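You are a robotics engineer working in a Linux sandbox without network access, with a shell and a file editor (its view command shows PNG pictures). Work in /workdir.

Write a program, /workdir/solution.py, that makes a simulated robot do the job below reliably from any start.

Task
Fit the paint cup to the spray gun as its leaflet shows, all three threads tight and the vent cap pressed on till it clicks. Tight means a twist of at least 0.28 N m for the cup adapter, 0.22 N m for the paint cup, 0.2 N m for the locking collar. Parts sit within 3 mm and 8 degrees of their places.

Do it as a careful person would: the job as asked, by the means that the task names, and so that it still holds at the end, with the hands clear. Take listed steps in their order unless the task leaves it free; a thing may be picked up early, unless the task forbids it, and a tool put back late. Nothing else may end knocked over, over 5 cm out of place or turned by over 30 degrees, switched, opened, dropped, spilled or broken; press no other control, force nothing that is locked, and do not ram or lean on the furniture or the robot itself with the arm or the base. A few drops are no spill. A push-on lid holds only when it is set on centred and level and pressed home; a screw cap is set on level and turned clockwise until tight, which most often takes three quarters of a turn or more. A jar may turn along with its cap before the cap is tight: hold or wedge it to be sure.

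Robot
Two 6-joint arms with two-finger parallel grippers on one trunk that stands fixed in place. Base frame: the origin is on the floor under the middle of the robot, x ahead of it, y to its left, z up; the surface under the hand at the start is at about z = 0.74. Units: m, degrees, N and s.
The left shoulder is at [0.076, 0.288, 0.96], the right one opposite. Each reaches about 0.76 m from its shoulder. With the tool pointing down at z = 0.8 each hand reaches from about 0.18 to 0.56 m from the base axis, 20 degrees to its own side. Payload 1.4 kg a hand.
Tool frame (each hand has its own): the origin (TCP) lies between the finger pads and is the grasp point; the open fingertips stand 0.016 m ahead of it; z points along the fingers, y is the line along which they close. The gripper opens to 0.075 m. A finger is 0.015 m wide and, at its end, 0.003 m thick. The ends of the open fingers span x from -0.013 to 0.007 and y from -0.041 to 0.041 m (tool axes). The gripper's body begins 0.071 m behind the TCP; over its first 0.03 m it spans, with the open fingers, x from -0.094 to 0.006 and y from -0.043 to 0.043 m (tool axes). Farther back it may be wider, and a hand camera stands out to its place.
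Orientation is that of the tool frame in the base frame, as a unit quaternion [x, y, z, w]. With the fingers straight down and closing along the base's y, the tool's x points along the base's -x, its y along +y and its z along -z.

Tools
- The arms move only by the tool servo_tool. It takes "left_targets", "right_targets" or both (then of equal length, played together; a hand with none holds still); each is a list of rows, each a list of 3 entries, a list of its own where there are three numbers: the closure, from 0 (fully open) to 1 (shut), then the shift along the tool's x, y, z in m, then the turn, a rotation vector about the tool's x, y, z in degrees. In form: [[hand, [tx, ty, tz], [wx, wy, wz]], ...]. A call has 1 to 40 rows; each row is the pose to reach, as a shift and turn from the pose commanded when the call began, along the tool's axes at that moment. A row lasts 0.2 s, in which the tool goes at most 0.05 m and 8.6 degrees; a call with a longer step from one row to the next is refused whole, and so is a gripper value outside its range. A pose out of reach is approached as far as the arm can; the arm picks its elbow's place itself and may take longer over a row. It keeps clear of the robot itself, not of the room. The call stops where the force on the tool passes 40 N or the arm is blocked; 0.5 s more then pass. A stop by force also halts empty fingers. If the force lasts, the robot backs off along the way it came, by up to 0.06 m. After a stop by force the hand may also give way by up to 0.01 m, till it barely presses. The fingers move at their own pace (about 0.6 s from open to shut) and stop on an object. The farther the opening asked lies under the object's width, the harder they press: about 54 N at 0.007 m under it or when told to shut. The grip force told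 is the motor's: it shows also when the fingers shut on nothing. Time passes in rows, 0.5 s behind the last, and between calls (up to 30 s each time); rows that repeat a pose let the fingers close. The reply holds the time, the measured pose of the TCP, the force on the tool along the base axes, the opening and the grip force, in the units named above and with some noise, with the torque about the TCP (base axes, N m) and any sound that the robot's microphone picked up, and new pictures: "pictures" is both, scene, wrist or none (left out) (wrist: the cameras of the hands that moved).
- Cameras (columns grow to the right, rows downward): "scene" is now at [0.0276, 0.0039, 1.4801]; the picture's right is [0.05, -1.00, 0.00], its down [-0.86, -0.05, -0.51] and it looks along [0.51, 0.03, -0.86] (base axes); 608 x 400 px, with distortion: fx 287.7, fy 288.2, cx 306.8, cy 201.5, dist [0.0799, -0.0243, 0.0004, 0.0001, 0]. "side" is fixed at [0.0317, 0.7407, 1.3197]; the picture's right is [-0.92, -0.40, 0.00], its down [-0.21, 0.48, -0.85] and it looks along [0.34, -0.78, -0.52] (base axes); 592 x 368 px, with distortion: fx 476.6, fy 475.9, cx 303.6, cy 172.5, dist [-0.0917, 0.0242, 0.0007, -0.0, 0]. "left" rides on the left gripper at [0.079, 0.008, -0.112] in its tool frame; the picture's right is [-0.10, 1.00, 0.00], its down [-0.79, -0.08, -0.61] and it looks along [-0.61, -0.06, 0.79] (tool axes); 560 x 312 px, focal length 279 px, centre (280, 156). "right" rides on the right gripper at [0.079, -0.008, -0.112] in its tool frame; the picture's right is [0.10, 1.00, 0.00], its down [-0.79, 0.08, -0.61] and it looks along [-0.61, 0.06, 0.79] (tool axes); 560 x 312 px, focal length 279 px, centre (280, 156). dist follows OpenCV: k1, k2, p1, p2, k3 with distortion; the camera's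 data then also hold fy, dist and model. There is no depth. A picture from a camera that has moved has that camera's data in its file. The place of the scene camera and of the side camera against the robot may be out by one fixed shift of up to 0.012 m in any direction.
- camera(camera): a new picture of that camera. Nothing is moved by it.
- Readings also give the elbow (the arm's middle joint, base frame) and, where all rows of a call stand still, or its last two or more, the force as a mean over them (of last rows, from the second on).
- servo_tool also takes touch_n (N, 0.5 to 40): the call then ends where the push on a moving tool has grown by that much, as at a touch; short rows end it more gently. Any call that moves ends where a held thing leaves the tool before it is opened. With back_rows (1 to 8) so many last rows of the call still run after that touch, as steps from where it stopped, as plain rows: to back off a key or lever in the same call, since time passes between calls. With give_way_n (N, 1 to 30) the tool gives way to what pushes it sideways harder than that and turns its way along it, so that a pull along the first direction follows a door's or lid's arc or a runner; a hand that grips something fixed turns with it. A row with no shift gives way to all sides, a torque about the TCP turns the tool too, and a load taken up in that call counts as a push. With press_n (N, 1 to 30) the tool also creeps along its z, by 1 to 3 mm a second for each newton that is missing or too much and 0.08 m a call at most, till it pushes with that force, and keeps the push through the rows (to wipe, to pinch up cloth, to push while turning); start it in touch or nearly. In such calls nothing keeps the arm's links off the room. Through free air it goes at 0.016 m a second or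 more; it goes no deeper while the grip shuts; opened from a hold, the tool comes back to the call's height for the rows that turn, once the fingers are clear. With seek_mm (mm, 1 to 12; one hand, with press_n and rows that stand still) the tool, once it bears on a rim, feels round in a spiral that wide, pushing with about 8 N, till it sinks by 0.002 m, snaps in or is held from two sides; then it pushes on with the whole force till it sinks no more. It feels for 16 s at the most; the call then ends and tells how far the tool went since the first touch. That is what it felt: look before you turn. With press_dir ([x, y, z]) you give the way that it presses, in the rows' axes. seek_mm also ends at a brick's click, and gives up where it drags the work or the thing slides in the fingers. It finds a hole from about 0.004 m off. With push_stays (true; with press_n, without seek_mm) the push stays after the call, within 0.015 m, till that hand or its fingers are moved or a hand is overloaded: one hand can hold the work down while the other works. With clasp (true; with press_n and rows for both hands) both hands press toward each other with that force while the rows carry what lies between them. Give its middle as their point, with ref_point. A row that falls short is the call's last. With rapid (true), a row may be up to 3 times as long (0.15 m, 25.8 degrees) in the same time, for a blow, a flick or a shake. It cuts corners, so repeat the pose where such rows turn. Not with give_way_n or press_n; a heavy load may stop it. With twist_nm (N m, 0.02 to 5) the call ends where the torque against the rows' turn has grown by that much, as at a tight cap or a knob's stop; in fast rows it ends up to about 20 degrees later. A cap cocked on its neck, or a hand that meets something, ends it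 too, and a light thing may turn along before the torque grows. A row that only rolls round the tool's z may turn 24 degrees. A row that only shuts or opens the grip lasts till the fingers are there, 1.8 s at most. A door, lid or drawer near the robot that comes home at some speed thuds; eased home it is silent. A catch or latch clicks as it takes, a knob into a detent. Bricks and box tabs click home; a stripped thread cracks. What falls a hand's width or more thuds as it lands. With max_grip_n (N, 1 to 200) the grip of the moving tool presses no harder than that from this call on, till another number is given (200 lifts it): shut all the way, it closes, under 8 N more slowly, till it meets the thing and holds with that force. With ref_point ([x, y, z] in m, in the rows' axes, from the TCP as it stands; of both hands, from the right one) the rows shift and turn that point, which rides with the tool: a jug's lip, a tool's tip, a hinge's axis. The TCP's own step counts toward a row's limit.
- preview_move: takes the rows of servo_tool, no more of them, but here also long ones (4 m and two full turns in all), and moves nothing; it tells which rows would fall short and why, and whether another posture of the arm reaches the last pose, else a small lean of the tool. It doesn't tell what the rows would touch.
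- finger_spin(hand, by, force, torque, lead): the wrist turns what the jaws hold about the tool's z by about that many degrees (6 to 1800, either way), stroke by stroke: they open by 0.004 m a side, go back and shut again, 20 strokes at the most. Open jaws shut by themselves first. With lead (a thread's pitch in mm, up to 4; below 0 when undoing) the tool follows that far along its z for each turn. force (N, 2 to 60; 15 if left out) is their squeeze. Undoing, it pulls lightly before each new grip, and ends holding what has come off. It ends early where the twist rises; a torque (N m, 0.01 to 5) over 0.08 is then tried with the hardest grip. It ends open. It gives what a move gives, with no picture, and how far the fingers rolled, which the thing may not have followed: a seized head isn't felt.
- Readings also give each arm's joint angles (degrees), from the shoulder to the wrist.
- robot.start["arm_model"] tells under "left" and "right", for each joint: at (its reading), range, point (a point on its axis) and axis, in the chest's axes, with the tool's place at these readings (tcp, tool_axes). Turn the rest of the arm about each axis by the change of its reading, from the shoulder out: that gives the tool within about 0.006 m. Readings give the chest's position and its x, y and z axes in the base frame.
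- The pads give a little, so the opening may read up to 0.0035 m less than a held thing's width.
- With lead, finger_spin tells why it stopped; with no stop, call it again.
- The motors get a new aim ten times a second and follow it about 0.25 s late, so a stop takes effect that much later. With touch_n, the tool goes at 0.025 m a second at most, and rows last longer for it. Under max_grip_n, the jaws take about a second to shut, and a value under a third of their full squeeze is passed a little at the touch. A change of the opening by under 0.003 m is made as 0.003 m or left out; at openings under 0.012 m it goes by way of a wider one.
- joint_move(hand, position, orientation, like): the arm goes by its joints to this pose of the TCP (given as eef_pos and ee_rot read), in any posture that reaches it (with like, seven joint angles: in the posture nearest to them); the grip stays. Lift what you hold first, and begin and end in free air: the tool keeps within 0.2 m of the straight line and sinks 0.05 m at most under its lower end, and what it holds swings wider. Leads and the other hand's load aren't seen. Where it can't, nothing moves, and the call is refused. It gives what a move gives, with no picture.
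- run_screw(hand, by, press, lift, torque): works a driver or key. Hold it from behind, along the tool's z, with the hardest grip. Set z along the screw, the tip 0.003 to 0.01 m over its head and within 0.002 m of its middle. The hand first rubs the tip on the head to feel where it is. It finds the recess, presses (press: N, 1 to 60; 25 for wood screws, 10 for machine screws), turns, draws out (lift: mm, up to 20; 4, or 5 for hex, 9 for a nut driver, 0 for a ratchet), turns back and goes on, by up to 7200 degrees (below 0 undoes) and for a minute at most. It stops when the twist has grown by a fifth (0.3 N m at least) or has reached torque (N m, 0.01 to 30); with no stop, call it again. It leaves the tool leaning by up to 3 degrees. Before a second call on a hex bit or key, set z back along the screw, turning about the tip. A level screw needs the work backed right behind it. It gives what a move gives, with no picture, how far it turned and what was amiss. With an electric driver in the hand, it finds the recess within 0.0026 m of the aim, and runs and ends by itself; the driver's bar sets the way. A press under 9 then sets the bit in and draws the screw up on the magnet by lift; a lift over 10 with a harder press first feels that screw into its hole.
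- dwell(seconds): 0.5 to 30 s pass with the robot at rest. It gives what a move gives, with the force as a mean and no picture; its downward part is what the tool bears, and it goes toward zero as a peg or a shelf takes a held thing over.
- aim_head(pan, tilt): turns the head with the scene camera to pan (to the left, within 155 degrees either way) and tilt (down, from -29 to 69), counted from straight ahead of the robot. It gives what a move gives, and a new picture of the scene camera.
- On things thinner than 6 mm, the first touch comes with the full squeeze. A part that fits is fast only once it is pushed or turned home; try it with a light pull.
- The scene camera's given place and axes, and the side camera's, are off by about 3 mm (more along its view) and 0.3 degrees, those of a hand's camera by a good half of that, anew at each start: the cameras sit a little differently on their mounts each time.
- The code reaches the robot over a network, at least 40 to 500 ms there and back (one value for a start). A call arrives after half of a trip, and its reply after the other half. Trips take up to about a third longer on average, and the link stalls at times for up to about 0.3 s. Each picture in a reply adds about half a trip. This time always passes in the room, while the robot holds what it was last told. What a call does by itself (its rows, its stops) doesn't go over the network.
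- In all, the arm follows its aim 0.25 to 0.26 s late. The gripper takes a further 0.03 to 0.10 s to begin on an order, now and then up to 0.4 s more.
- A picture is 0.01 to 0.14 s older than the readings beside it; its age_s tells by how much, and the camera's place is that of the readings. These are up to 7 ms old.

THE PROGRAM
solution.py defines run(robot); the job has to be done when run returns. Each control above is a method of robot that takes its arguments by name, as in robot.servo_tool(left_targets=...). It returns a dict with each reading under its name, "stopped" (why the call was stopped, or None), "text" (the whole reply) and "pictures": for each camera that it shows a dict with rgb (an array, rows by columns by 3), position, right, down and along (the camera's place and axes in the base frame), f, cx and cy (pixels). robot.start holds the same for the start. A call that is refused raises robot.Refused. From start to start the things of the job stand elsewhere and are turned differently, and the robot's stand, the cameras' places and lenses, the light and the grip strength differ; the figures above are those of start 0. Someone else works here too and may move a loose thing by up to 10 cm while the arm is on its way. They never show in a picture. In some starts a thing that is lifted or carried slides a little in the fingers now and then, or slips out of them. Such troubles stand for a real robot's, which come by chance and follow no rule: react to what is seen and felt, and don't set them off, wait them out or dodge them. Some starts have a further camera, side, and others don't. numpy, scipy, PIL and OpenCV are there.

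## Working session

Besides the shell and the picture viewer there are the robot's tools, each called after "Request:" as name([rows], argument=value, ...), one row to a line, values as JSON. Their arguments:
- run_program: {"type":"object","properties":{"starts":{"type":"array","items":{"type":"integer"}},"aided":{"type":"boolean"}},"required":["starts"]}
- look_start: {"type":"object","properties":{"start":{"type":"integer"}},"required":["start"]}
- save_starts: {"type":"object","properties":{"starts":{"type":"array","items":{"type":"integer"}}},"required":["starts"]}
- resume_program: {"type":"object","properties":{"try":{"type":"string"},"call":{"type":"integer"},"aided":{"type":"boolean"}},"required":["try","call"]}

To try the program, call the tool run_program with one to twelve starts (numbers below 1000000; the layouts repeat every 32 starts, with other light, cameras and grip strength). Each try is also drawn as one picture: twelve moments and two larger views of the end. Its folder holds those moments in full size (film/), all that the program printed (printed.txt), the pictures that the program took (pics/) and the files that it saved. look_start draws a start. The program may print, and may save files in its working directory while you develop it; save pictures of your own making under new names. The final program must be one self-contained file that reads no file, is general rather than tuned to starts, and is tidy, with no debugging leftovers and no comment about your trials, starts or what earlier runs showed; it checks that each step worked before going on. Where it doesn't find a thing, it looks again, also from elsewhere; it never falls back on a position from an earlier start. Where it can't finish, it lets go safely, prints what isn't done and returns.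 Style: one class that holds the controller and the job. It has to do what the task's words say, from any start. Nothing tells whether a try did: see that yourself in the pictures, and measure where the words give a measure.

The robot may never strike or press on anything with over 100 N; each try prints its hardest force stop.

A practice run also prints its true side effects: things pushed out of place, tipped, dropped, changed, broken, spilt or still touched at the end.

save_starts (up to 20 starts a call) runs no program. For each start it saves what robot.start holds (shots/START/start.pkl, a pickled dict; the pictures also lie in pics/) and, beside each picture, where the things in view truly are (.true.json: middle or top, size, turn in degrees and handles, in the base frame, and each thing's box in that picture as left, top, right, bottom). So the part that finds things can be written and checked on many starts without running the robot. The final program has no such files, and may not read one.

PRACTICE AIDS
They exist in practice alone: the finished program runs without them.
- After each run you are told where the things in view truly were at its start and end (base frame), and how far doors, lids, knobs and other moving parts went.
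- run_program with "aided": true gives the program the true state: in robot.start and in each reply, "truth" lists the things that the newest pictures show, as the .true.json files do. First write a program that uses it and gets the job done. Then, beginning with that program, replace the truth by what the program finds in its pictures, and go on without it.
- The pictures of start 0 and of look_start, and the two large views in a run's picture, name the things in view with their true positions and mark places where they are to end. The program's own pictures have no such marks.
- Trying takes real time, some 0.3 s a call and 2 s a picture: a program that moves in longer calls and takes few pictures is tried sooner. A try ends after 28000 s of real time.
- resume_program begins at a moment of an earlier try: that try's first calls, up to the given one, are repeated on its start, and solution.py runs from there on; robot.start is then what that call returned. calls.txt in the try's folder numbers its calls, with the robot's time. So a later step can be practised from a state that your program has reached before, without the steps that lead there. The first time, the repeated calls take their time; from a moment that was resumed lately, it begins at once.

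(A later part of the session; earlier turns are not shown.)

```bash
cd /workdir; cat geo.py det.py slf.py
```

```text
import re
from contextlib import suppress
from types import SimpleNamespace as Record

import cv2
import numpy as np
from scipy.spatial.transform import Rotation

UP = np.array([0.0, 0.0, 1.0])
SIDE = {"left": 1, "right": -1}
OTHER = {"left": "right", "right": "left"}
OPEN = 0.075
JOINTS = [0, 1, 3, 4, 5, 6]
JOINT_LOW = np.radians([-148, -88, 2, -88, 2, -118])
JOINT_HIGH = np.radians([173, 118, 175, 88, 178, 118])
SHOULDER_OUT, UPPER_ARM, FOREARM, WRIST = 0.02, 0.264, np.array([0.245, 0.0, 0.06]), 0.074
TCP_FROM_WRIST = np.array([0.044, 0.0, 0.1663])
LEVEL_TOOL = np.array([[0.0, 0.0, 1.0], [0.0, 1.0, 0.0], [-1.0, 0.0, 0.0]])


# ---------------------------------------------------------------- geometry

def unit(v):
    return v / (np.linalg.norm(v, axis=-1, keepdims=True) + 1e-12)


def across(axis):
    """Two unit vectors at right angles to the axis and to each other."""
    u = unit(np.cross([0.0, 1.0, 0.0] if abs(axis[1]) < 0.9 else [1.0, 0.0, 0.0], axis))
    return u, np.cross(axis, u)


def rot(vector):
    return Rotation.from_rotvec(vector).as_matrix()


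def log(matrix):
    return Rotation.from_matrix(matrix).as_rotvec()


def swing(a, b):
    """The rotation vector that takes direction a to direction b the shortest way."""
    normal = np.cross(a, b)
    return unit(normal) * np.arctan2(np.linalg.norm(normal), a @ b)


def degrees_between(a, b):
    return np.degrees(np.linalg.norm(swing(a, b)) if a @ b > -0.9999 else np.pi)


def about(index, angle):
    """Rotation matrices about one of the base axes, for any array of angles."""
    cos, sin = np.cos(angle), np.sin(angle)
    matrix = np.zeros(np.shape(angle) + (3, 3))
    i, j = (index + 1) % 3, (index + 2) % 3
    matrix[..., index, index] = 1
    matrix[..., i, i], matrix[..., i, j], matrix[..., j, i], matrix[..., j, j] = cos, -sin, sin, cos
    return matrix


def pointing(yaw, tilt, roll=0.0):
    """Tool axes with the fingers tilted from straight down toward a heading (degrees)."""
    yaw, tilt, roll = np.radians(np.broadcast_arrays(yaw, tilt, roll))
    return about(2, yaw) @ about(1, np.pi - tilt) @ about(2, roll)


def combinations(*values):
    return [grid.ravel() for grid in np.meshgrid(*values, indexing="ij")]


def box(low, high, origin=np.zeros(3), axes=np.eye(3)):
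    low, high = np.array(low), np.array(high)
    return Record(centre=origin + axes @ (low + high) / 2, half=(high - low) / 2, axes=axes)


def box_distance(block, points):
    beyond = np.abs((points - block.centre) @ block.axes) - block.half
    return np.linalg.norm(np.maximum(beyond, 0), axis=-1) + np.minimum(beyond.max(-1), 0)


def segment_distance(a, b, points):
    share = np.clip(((points - a) * (b - a)).sum(-1) / ((b - a) ** 2).sum(-1), 0, 1)
    return np.linalg.norm(points - a - share[..., None] * (b - a), axis=-1)


# ---------------------------------------------------------------- the arms

def arm_base(side):
    return np.array([0.06, 0.3 * side, 0.96])


def forward(side, q):
    """TCP, tool axes, joint places and joint axes for joint angles (any batch)."""
    yaw = about(2, -side * q[..., 0])
    upper = yaw @ about(1, q[..., 1])
    fore = upper @ about(1, q[..., 2] - np.pi / 2)
    wrist = fore @ about(1, q[..., 3])
    bent = wrist @ about(2, side * (q[..., 4] - np.pi / 2))
    axes = bent @ about(0, -side * q[..., 5]) @ LEVEL_TOOL
    shoulder = arm_base(side) + SHOULDER_OUT * yaw[..., 0]
    elbow = shoulder + UPPER_ARM * upper[..., 2]
    knuckle = elbow + fore @ FOREARM
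    centre = knuckle + WRIST * wrist[..., 0]
    places = np.stack([arm_base(side) + 0 * elbow, shoulder, elbow, knuckle, centre, centre], -2)
    hinges = np.stack([-side * yaw[..., 2], yaw[..., 1], yaw[..., 1], yaw[..., 1], side * wrist[..., 2],
                       -side * bent[..., 0]], -2)
    return centre + axes @ TCP_FROM_WRIST, axes, places, hinges


def inverse(side, place, axes):
    """Joint angles for tool poses (any batch); beyond the arm's length the elbow reads zero."""
    centre = place - axes @ TCP_FROM_WRIST - arm_base(side)
    yaw = np.arctan2(centre[..., 1], centre[..., 0])
    local = about(2, -yaw) @ axes @ LEVEL_TOOL.T
    pitch = np.arctan2(-local[..., 2, 0], local[..., 0, 0])
    bend = np.arcsin(np.clip(local[..., 1, 0], -1, 1))
    roll = np.arctan2(-local[..., 1, 2], local[..., 1, 1])
    out = np.hypot(centre[..., 0], centre[..., 1]) - SHOULDER_OUT - WRIST * np.cos(pitch)
    height = centre[..., 2] + WRIST * np.sin(pitch)
    length, crook = np.linalg.norm(FOREARM), np.arctan2(FOREARM[2], FOREARM[0])
    cos = (out ** 2 + height ** 2 - UPPER_ARM ** 2 - length ** 2) / (2 * UPPER_ARM * length)
    fold = np.arccos(np.clip(cos, -1, 1))
    lean = np.arctan2(out, height) - np.arctan2(length * np.sin(fold), UPPER_ARM + length * np.cos(fold))
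    elbow = np.where(cos < 1, fold + crook, 0.0)
    return np.stack([-side * yaw, lean, elbow, pitch - lean - elbow + np.pi / 2, np.pi / 2 + side * bend,
                     -side * roll], -1)


def finger_back(z):
    return np.interp(z, [-0.053, -0.038, -0.025, -0.003, 0.016], [-0.095, -0.06, -0.04, -0.02, -0.007])


def finger_thickness(z):
    return np.interp(z, [-0.05, -0.018, 0.0, 0.016], [0.024, 0.009, 0.005, 0.003])


def make_hand_balls():
    """Balls that cover a hand: rows of x, y, z, radius in tool axes, and the share of the opening added to y."""
    rows = []
    for z in (0.0145, 0.0105, 0.006, 0.001, -0.005, -0.012, -0.02, -0.029, -0.039, -0.05):
        radius = finger_thickness(z) / 2
        front, back = (0.005 if z > 0.012 else 0.007) - radius, finger_back(z) + radius
        for x in np.linspace(back, front, 2 + int((front - back) / (2.6 * radius))):
            rows += [(x, side * radius, z, radius, side / 2) for side in (-1, 1)]
    for x in np.linspace(-0.088, -0.004, 5):
        rows += [(x, y, -0.074, 0.015, 0) for y in np.linspace(-0.049, 0.049, 5)]
    rows += [(x, 0, -0.12, 0.009, 0) for x in (0.0, 0.02, 0.04, 0.06)] + [(0.082, 0, -0.118, 0.024, 0)]
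    rows += [(-0.044, 0, z, 0.035, 0) for z in (-0.105, -0.135, -0.166)]
    return np.array(rows)


HAND_BALLS = make_hand_balls()
LINK_SHARES = np.array([[0, 0, 0, 1, 1, 0], [0, 0, 0, 1, 0, 0], [0, 0, 1, 4, 0, 0], [0, 0, 2, 3, 0, 0],
                        [0, 0, 3, 2, 0, 0], [0, 0, 4, 1, 0, 0], [0, 0, 1, 0, 0, 0]], float)
BALL_RADII = np.r_[HAND_BALLS[:, 3], np.full(len(LINK_SHARES), 0.045)]
FINGERTIPS = np.r_[HAND_BALLS[:, 2] > 0, np.zeros(len(LINK_SHARES), bool)]


def hand_balls(width):
    return HAND_BALLS[:, :3] + np.multiply.outer(width, np.outer(HAND_BALLS[:, 4], [0, 1, 0]))


def arm_balls(side, q, width):
    """Centres of the balls that cover a hand and its forearm."""
    place, axes, joints, _ = forward(side, q)
    hand = place[..., None, :] + hand_balls(width) @ np.swapaxes(axes, -1, -2)
    return np.concatenate([hand, LINK_SHARES / LINK_SHARES.sum(1, keepdims=True) @ joints], -2)
from parts import *
from slf import *

# ---------------------------------------------------------------- finding things on the table
TABLE_HEIGHT, BOARD_THICKNESS, INLET_OVER_BOARD = 0.74, 0.009, 0.114
BOARD_LOW, BOARD_HIGH = np.array([-0.15, -0.349]), np.array([0.11, 0.351])
GUN_BOXES = [((-12, -82, 73), (12, 25, 107)), ((-16, 10, 62), (16, 52, 104)), ((-12, -70, 0), (12, 24, 75)),
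             ((-17, -75, 0), (17, -38, 30)), ((-42, -95, 0), (42, 60, 6))]
FENCES = [((-999, 550, -999), (999, 999, 999)), ((-999, -999, -999), (999, -550, 999))]
SURE, LIKELY, POSSIBLE = 0.55, 0.38, 0.2
GRID_X, GRID_Y = np.arange(0.1, 0.85, 0.004), np.arange(-0.6, 0.66, 0.004)


def table_grid(height):
    return np.column_stack(combinations(GRID_X, GRID_Y, [height]))


def votes(views, points, layer, sights=None):
    """The mean, over the views that show them, of a picture layer's values at points."""
    total, weight = np.zeros(len(points)), np.full(len(points), 0.7)
    for view, seen in zip(views, sights or [in_sight(view, points) for view in views]):
        column, row = np.clip(np.round(project(view, points[seen])), 0, np.array(view.rgb.shape[1::-1]) - 1).astype(int).T
        nearness = 0.3 / np.maximum(np.linalg.norm(points[seen] - view.eye, axis=1), 0.2)
        total[seen] += nearness * layer(view)[row, column]
        weight[seen] += nearness
    return total / weight


def peaks(points, scores, radius, count):
    """The best separate spots of a map over the table's grid."""
    scores = cv2.GaussianBlur(scores.reshape(len(GRID_X), -1), (0, 0), 0.5 * radius / 0.004).ravel()
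    found, least = [], 0.2 * scores.max()
    while len(found) < count and scores.max() > least:
        found.append(points[scores.argmax()])
        scores[np.linalg.norm(points - found[-1], axis=1) < radius + 0.007] = 0
    return found


def best_views(thing, views, count):
    """The views that show most of a body, and from nearest."""
    around = middle(thing) + 0.7 * thing.shape.reach * np.r_[np.eye(3), -np.eye(3)[:2]]
    worth = np.array([in_sight(view, around).mean() ** 2 / np.linalg.norm(view.eye - around[0]) for view in views])
    return [views[i] for i in np.argsort(-worth)[:count] if worth[i] > 0.4]


def find_inlet(views):
    """The gun's inlet, near the middle of its red body, and how well the pictures bear it out."""
    points, found = table_grid(TABLE_HEIGHT + 0.1), []
    centre = peaks(points, votes(views, points, lambda view: colour_map(view, RED)), 0.04, 1)[0]
    for x, y in zip(*combinations([-0.02, 0, 0.02], [-0.03, -0.01, 0.01, 0.03])):
        things = [body(shape, centre + [x, y, 0.023]) for shape in (BOSS, SPIGOT)]
        near = best_views(things[1], views, 6)
        found.append((search(things, near, 0.016) if len(near) > 1 else 0.0, things, near))
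    _, things, near = max(found, key=lambda one: one[0])
    seen = group(things, 0.003, 0.3)
    fit([seen], near)
    return things[0], seen.support


def find_heading(views, inlet):
    """How the board is turned about the inlet: wood shows inside its rim and not outside."""
    share, headings = np.linspace(0, 1, 30)[:, None], np.radians(np.arange(-180, 180, 0.4))
    corners, contrast = np.array([[0, 0], [0, 1], [1, 1], [1, 0]]), 0
    rim = np.vstack([a + share * (b - a) for a, b in zip(corners, np.roll(corners, 1, axis=0))])
    for margin in (0.002, -0.002, 0.006, -0.006):
        flat = BOARD_LOW + margin + rim * (BOARD_HIGH - BOARD_LOW - 2 * margin)
        points = inlet.origin + np.c_[flat, np.full(len(flat), -INLET_OVER_BOARD)] @ about(2, -headings)
        wood = votes(views, points.reshape(-1, 3), lambda view: colour_map(view, WOOD))
        contrast = contrast + np.sign(margin) * wood.reshape(len(headings), -1).mean(1)
    return headings[contrast.argmax()]


def find_leaflet(points, foot):
    """A slab for the leaflet that leans behind the board, from the keypoints on it."""
    x, y, z = (points - foot).T
    points = points[(x > 0.12) & (x < 0.36) & (np.abs(y) < 0.4) & (z > 0.01) & (z < 0.3)] - foot
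    terms, plane = np.c_[np.ones(len(points)), points[:, 1:]], np.array([0.14, 0.0, 0.5])
    ends = np.array([-0.4, 0.4])
    if len(points) > 25:
        plane[0] += np.median(points[:, 0] - terms @ plane)
        for scale in np.geomspace(0.02, 0.003, 8):
            weight = 1 / (1 + ((points[:, 0] - terms @ plane) / scale) ** 2)
            plane = np.linalg.lstsq(terms * weight[:, None], points[:, 0] * weight, rcond=None)[0]
        ends = np.percentile(points[weight > 0.3, 1], [98, 2]) + [-0.42, 0.42]
    normal, sideways = unit(np.r_[1, -plane[1:]]), unit(np.array([plane[1], 1, 0]))
    return box((0, ends[0], -0.02), (0.05, ends[1], 0.3), foot + [plane[0], 0, 0],
               np.c_[normal, sideways, np.cross(normal, sideways)])


def rim_points(thing):
    """Points round a body's outer corners."""
    corners = thing.shape.corners[(thing.shape.normals[:, 0] > -0.5) & (thing.shape.corners[:, 0] > 0)]
    index, angle = combinations(np.arange(len(corners)), np.linspace(0, 2 * np.pi, 12, endpoint=False))
    local = np.c_[corners[index, :1] * np.c_[np.cos(angle), np.sin(angle)], corners[index, 1]]
    return thing.origin + local @ np.array([*across(thing.axis), thing.axis])


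def height_over_ground(thing, board):
    """How far a body is over the board or, beside that, over the table."""
    local = (rim_points(thing) - board.centre) @ board.axes
    beside = (np.abs(local[:, :2]) > board.half[:2] - 0.001).any(1)
    return (local[:, 2] - board.half[2] + BOARD_THICKNESS * beside).min()


def posed(shape, place, axis, board=None):
    """A body with its middle at a place; with a board, let down onto that or onto the table."""
    thing = body(shape, place - shape.middle * axis, axis)
    if board:
        thing.origin[2] -= height_over_ground(thing, board)
    return thing


def afloat(thing, board, tolerance):
    return 10 * max(0, abs(height_over_ground(thing, board)) - tolerance) if board else 0


def cone(axis, degrees, count):
    u, v = across(axis)
    return [rot(np.radians(degrees) * (np.cos(a) * u + np.sin(a) * v)) @ axis
            for a in np.linspace(0, 2 * np.pi, count, endpoint=False)]


def tilted(shape, *tilts):
    """Axes all round at these tilts, the closer together the bigger the part."""
    return [axis for tilt in tilts if tilt <= 90 or not shape.two_way
            for axis in cone(UP, tilt, 1 + int((8 + shape.reach / 0.0025) * np.sin(np.radians(tilt))))]


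def try_axes(shape, place, axes, views, span, board, others):
    """Bodies near a place with each of these axes, the one that suits the views best first."""
    found = [posed(shape, place, axis, board) for axis in axes]
    for thing in found:
        thing.score = search([thing], views, span, others) - afloat(thing, board, 0.006)
    return sorted(found, key=lambda thing: -thing.score)


def rating(thing, views, others):
    found = [response(thing, view, others, 1) for view in views]
    return sum(one[0].max() for one in found) / (sum(0.85 * one[1] + 0.15 * one[2] for one in found) + 10)


def settle_on(thing, views, board, others):
    """Refine a roughly placed body, and rate how well it suits the views."""
    for degrees in (0, 16, 9, 5):
        axes = cone(thing.axis, degrees, 6 if degrees else 1)
        near = try_axes(thing.shape, middle(thing), axes, views, 0.006, board, others)[0]
        thing = near if not degrees or near.score > thing.score else thing
    fit([group([thing], 0.003, 8)], views, (3, 2, 2, 1.5), others)
    overlap = max((-distance(other, rim_points(thing)).min() for other in others), default=0)
    thing.score = (rating(thing, views, others) - afloat(thing, board, 0.004) - 100 * max(0, overlap - 0.002)
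                   + 0.015 * (thing.axis[2] - 1))
    return thing


def tinted(view, colour):
    """Per pixel, how much of a colour shows there on something that is not a plain surface."""
    if "busy" not in view.maps:
        grey, patch = np.log(cv2.GaussianBlur(view.image.mean(2), (0, 0), 1.0) + 15), np.ones((11, 11))
        view.maps["busy"] = np.clip((cv2.dilate(grey, patch) - cv2.erode(grey, patch) - 0.06) / 0.15, 0, 1)
    return np.log1p(20 * cv2.dilate(cv2.blur(colour_map(view, colour) * view.maps["busy"], (3, 3)), np.ones((3, 3))))


def likely_spots(shape, views, blocks, others):
    """Free places on the table, those with most of a part's colour first."""
    board = blocks[0]
    points = table_grid(board.centre[2] + board.half[2] + 0.004)
    beside = (np.abs((points - board.centre) @ board.axes) - board.half)[:, :2].max(1)
    room = np.minimum.reduce([box_distance(block, points) for block in blocks[1:]] + [
        np.linalg.norm((points - middle(other))[:, :2], axis=1) - 0.8 * other.shape.radius for other in others])
    free = (beside < 0.14) & (room > 0.6 * min(shape.radius, shape.middle))
    points[:, 2] += 0.8 * shape.middle - 0.004 - BOARD_THICKNESS * np.clip(0.5 + beside / 0.03, 0, 1)
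    scores = np.zeros(len(points))
    scores[free] = votes(views, points[free], lambda view: tinted(view, shape.colour)) * (1 - 2 * np.maximum(beside[free], 0))
    return peaks(points, scores, shape.radius, 70)


def find_part(shape, spots, views, board, others):
    """The best pose for a part near one of the spots: standing, leaning, lying or upside down; or None."""
    found, fallen = [], tilted(shape, 62, 90, 180)
    for axes, some in ((tilted(shape, 0, 18, 34, 120, 150) + fallen, spots[:1]), ([UP], spots[1:]),
                       (cone(UP, 24, 5), spots[1:40]), (fallen, spots[1:8]), (fallen, spots[8:30])):
        tried = []
        for spot in some:
            near = best_views(posed(shape, spot, UP), views, 3)
            ranked = try_axes(shape, spot, axes if len(near) > 1 else [], near, 0.007 + 0.5 * shape.reach, board, others)
            for low, high in ((0.7, 2), (-0.7, 0.7), (-2, -0.7)):
                tried += [thing for thing in ranked if low < thing.axis[2] <= high][:2]
        for thing in sorted(tried, key=lambda thing: -thing.score)[:5]:
            near = best_views(thing, views, 5)
            found += [settle_on(thing, near, board, others)] if len(near) > 1 else []
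        if any(thing.score > SURE for thing in found):
            break
    return max(found, key=lambda thing: thing.score, default=None)
from vis import *

# ---------------------------------------------------------------- what the readings are out by
# An arm's error model: six joint offsets, the camera's turn and shift on its mount,
# the give of four joints under gravity, and a shift of the whole arm.
ERROR_SPREAD = np.r_[np.radians([0.5, 0.7, 0.7, 3, 3, 3, 0.2, 0.2, 0.2]), [0.0015] * 3,
                     np.radians([0.02, 0.02, 0.1, 0.2]), [0.003] * 3]
JOINT_GIVE = np.radians([0, 0.06, 0.03, 0.28, 1.0, 0])
LINK_WEIGHTS = 9.81 * np.array([1.5, 1.0, 0.4, 0.4, 0.8])
ZEROED_AT = np.radians([0, 28, 92, 62, 90, 0])


def gravity_torques(side, q):
    _, axes, places, hinges = forward(side, q)
    centres = np.r_[(places[1:4] + places[2:5]) / 2, [places[5], places[5] + 0.04 * axes[:, 2]]]
    moments = [LINK_WEIGHTS[j - 1:] @ (centres[j - 1:] - places[j]) for j in range(1, 6)]
    return np.r_[0, (np.cross(moments, -UP) * hinges[1:]).sum(1)]


def joint_errors(side, q, errors):
    return errors[:6] + (JOINT_GIVE + np.r_[0, errors[12:16], 0]) * gravity_torques(side, q)


def arm_shift(side, errors):
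    return forward(side, ZEROED_AT)[0] - forward(side, ZEROED_AT + errors[:6])[0] + errors[16:]


def corrected(side, q, errors, place, axes):
    """The true pose of a frame on the hand that is read at this place with these axes."""
    read_place, read_axes = forward(side, q)[:2]
    true_place, true_axes = forward(side, q + joint_errors(side, q, errors))[:2]
    turn = true_axes @ read_axes.T
    return true_place + turn @ (place - read_place) + arm_shift(side, errors), turn @ axes


def place_camera(view, errors):
    """Set a hand camera's true pose; returns how that pose changes with the error model."""
    side = SIDE[view.camera]
    _, tool, places, hinges = forward(side, view.q + joint_errors(side, view.q, errors))
    eye, axes = corrected(side, view.q, errors, view.read_eye, view.read_axes)
    view.eye, view.axes = eye + tool @ errors[9:12], axes @ rot(errors[6:9])
    change = np.zeros((6, len(errors)))
    change[:3, :6], change[3:, :6] = np.cross(hinges, view.eye - places).T, hinges.T
    change[3:, 6:9], change[:3, 9:12], change[:3, 16:] = view.axes, tool, np.eye(3)
    change[:, 12:16] = change[:, 1:5] * gravity_torques(side, view.q)[1:5]
    home, _, places, hinges = forward(side, ZEROED_AT + errors[:6])
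    change[:3, :6] -= np.cross(hinges, home - places).T
    return change


def matched_rays(views):
    """Pairs of rays to the same keypoint: the two views, the two rays and the keypoint's blur."""
    sift, found = cv2.SIFT_create(contrastThreshold=0.015, enable_precise_upscale=True), []
    for view in views:
        keys, words = sift.detectAndCompute(cv2.cvtColor(view.rgb, cv2.COLOR_RGB2GRAY), past_hands(view))
        if len(keys) < 10:
            found.append(None)
            continue
        pixels = np.array([key.pt for key in keys])
        rays = unit(np.c_[(pixels - view.centre) / view.focal, np.ones(len(keys))])
        found.append((np.sqrt(words / words.sum(1, keepdims=True)), rays, np.array([key.size for key in keys])))
    rows = []
    for a, b in zip(*np.triu_indices(len(views), 1)):
        if found[a] and found[b]:
            likeness = found[a][0] @ found[b][0].T
            i, j = np.arange(len(likeness)), likeness.argmax(1)
            second = np.partition(likeness, -2, axis=1)[:, -2]
            sure = (likeness.argmax(0)[j] == i) & (1 - likeness[i, j] < 0.64 * (1 - second))
            i, j = i[sure], j[sure]
            rows.append(np.c_[np.full(len(i), a), np.full(len(i), b), found[a][1][i], found[b][1][j],
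                              np.hypot(1, np.hypot(found[a][2][i], found[b][2][j]) / 8)])
    rows = np.vstack(rows)
    return rows[:, 0].astype(int), rows[:, 1].astype(int), rows[:, 2:5], rows[:, 5:8], rows[:, 8]


def past_hands(view):
    """Mask of a picture without the hands in it."""
    height, width = view.rgb.shape[:2]
    pixels = np.column_stack(combinations(np.arange(2, width, 4), np.arange(2, height, 4)))
    rays = np.c_[(pixels - view.centre) / view.focal, np.ones(len(pixels))] @ view.axes.T
    free = in_sight(view, view.eye + 0.3 * rays).reshape(width // 4, -1).T.astype(np.uint8)
    return cv2.erode(cv2.resize(free, (width, height), interpolation=cv2.INTER_NEAREST), np.ones((9, 9)))


def calibrate(views):
    """Both arms' error models, such that the rays to every keypoint meet; and the points where they do."""
    a, b, ray_a, ray_b, blur = matched_rays(views)
    errors, prior = np.zeros((2, len(ERROR_SPREAD))), np.tile(ERROR_SPREAD, 2) ** -2.0
    arms = [list(SIDE).index(view.camera) for view in views]
    for step in range(30):
        change = np.zeros((len(views), 6) + errors.shape)
        for k, (view, arm) in enumerate(zip(views, arms)):
            change[k, :, arm] = place_camera(view, errors[arm])
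        change = change.reshape(len(views), 6, -1)
        eyes, axes = np.array([view.eye for view in views]), np.array([view.axes for view in views])
        da, db = np.einsum("nij,nj->ni", axes[a], ray_a), np.einsum("nij,nj->ni", axes[b], ray_b)
        base = eyes[b] - eyes[a]
        normal, ga, gb = np.cross(da, db), np.cross(db, base), np.cross(base, da)
        size = np.sqrt((ga ** 2).sum(1) + (gb ** 2).sum(1)) + 1e-9
        miss = (base * normal).sum(1) / size
        share = (miss / size)[:, None]
        by_base = normal - share * (np.cross(ga, db) + np.cross(da, gb))
        by_a, by_b = np.cross(da, ga - share * np.cross(gb, base)), np.cross(db, gb - share * np.cross(base, ga))
        pixels = views[0].focal / blur
        slope = (np.einsum("ni,nij->nj", np.c_[-by_base, by_a], change[a])
                 + np.einsum("ni,nij->nj", np.c_[by_base, by_b], change[b])) * (pixels / size)[:, None]
        miss, scale = miss * pixels, max(0.3, 15 * 0.75 ** step)
        weight = 0.3 / scale ** 2 / (1 + (miss / scale) ** 2) ** (1 if step < 8 else 2)
        errors -= np.linalg.solve((slope.T * weight) @ slope + np.diag(prior),
                                  slope.T @ (weight * miss) + prior * errors.ravel()).reshape(2, -1)
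    ranges = (np.cross(base, db) * normal).sum(1) / ((normal ** 2).sum(1) + 1e-12)
    good = (np.abs(miss) < 0.6) & (ranges > 0.05) & (np.linalg.norm(normal, axis=1) > 0.12)
    return dict(zip(SIDE, errors)), (eyes[a] + ranges[:, None] * da)[good]
```

```bash
cd /workdir; cat lg.sh sm.sh pv.py; grep -n '====\|SETBACK' runs/022_start1/log.txt | cut -c1-150; echo; grep -n '====\|SETBACK' runs/022_start31/log.txt | cut -c1-150 | head -20
```

```text
#!/bin/bash
# compact log: lg.sh run [from] [to] [width]
awk -v a=${2:-0} -v b=${3:-99999} '{n=substr($1,2)+0; if(n>=a&&n<=b) print}' runs/$1/log.txt | sed -E 's/ tcp \[[^]]*\]//; s/ +/ /g; s/\[ /[/g; s/, / /g; s/; the commanded pose is now the measured one//; s/ age 0//; s/ part lag/ lag/' | cut -c1-${4:-190}
#!/bin/bash
# summary of a run without the small steps
./lg.sh $1 ${2:-0} ${3:-9999} 220 | grep -v "hover\|sink\|shut\|torque grew" | awk '{ if ($3=="dab") { printf "d"; nl=1 } else if ($3=="turn") { printf " t%s:%s", $4,$6; nl=1 } else if ($3=="snug") { printf " snug%s:%s", substr($4,1,1),$6; nl=1 } else if ($3=="tight") { printf " T%s:%s", $4,$6; nl=1 } else if ($3=="press") { printf " p%s", $4; nl=1 } else { if (nl) print ""; nl=0; print substr($0,1,'${4:-150}') } }'; echo
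# pv.py run n1,n2.. name : raw crops with truth centre marks
from devj import *
import sys
def load(run): return undump(f'runs/{run}/views.pkl')
def crop(v,at,half,size=260,things=()):
    v=revive(copy.copy(v)); t=list(things) or [body(BOSS,at+9)]
    return draw(v,t,size=size,at=at,half=half)
if __name__=='__main__':
    vs=load(sys.argv[1]); a,b=int(sys.argv[2]),int(sys.argv[3]); ims=[]
    for v in vs:
        if a<=v.n<=b:
            v=revive(v); im=np.ascontiguousarray((255*(v.rgb[::-1,::-1]/255.)**0.8).astype(np.uint8)); cv2.putText(im,f'{v.n} {v.camera}',(2,14),0,0.5,(255,255,0)); ims.append(im)
    sheet(ims,int(sys.argv[4]) if len(sys.argv)>4 else 3)
12:[56 62] ==== sealing ring real 185
29:[107 163] ==== cup adapter real 327
72:[255 398] ==== plug filter real 648
109:[341 528] ==== paint cup real 808
165:[498 770] ==== cup liner real 1156
187:[570 867] ==== paint strainer real 1314
199:[595 909] SETBACK the fingers missed the paint strainer
217:[664 1003] ==== cup lid real 1497
234:[729 1094] ==== locking collar real 1633
277:[888 1329] ==== vent cap real 2084
448:[1222 1806] SETBACK the vent cap could not be fitted

12:[62 103] ==== sealing ring real 244
28:[116 182] ==== cup adapter real 349
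75:[292 455] ==== plug filter real 701
215:[531 817] SETBACK the plug filter does not slip onto its mate
221:[563 867] SETBACK neither hand can get at the plug filter
224:[575 894] SETBACK neither hand can get at the plug filter
227:[587 922] SETBACK neither hand can get at the plug filter
230:[599 947] SETBACK neither hand can get at the plug filter
233:[611 974] SETBACK neither hand can get at the plug filter
236:[623 1001] SETBACK neither hand can get at the plug filter
239:[635 1028] SETBACK neither hand can get at the plug filter
242:[647 1055] SETBACK neither hand can get at the plug filter
245:[659 1083] SETBACK neither hand can get at the plug filter
248:[671 1110] SETBACK neither hand can get at the plug filter
251:[683 1138] SETBACK neither hand can get at the plug filter
252:[683 1138] SETBACK the plug filter could not be fitted
```

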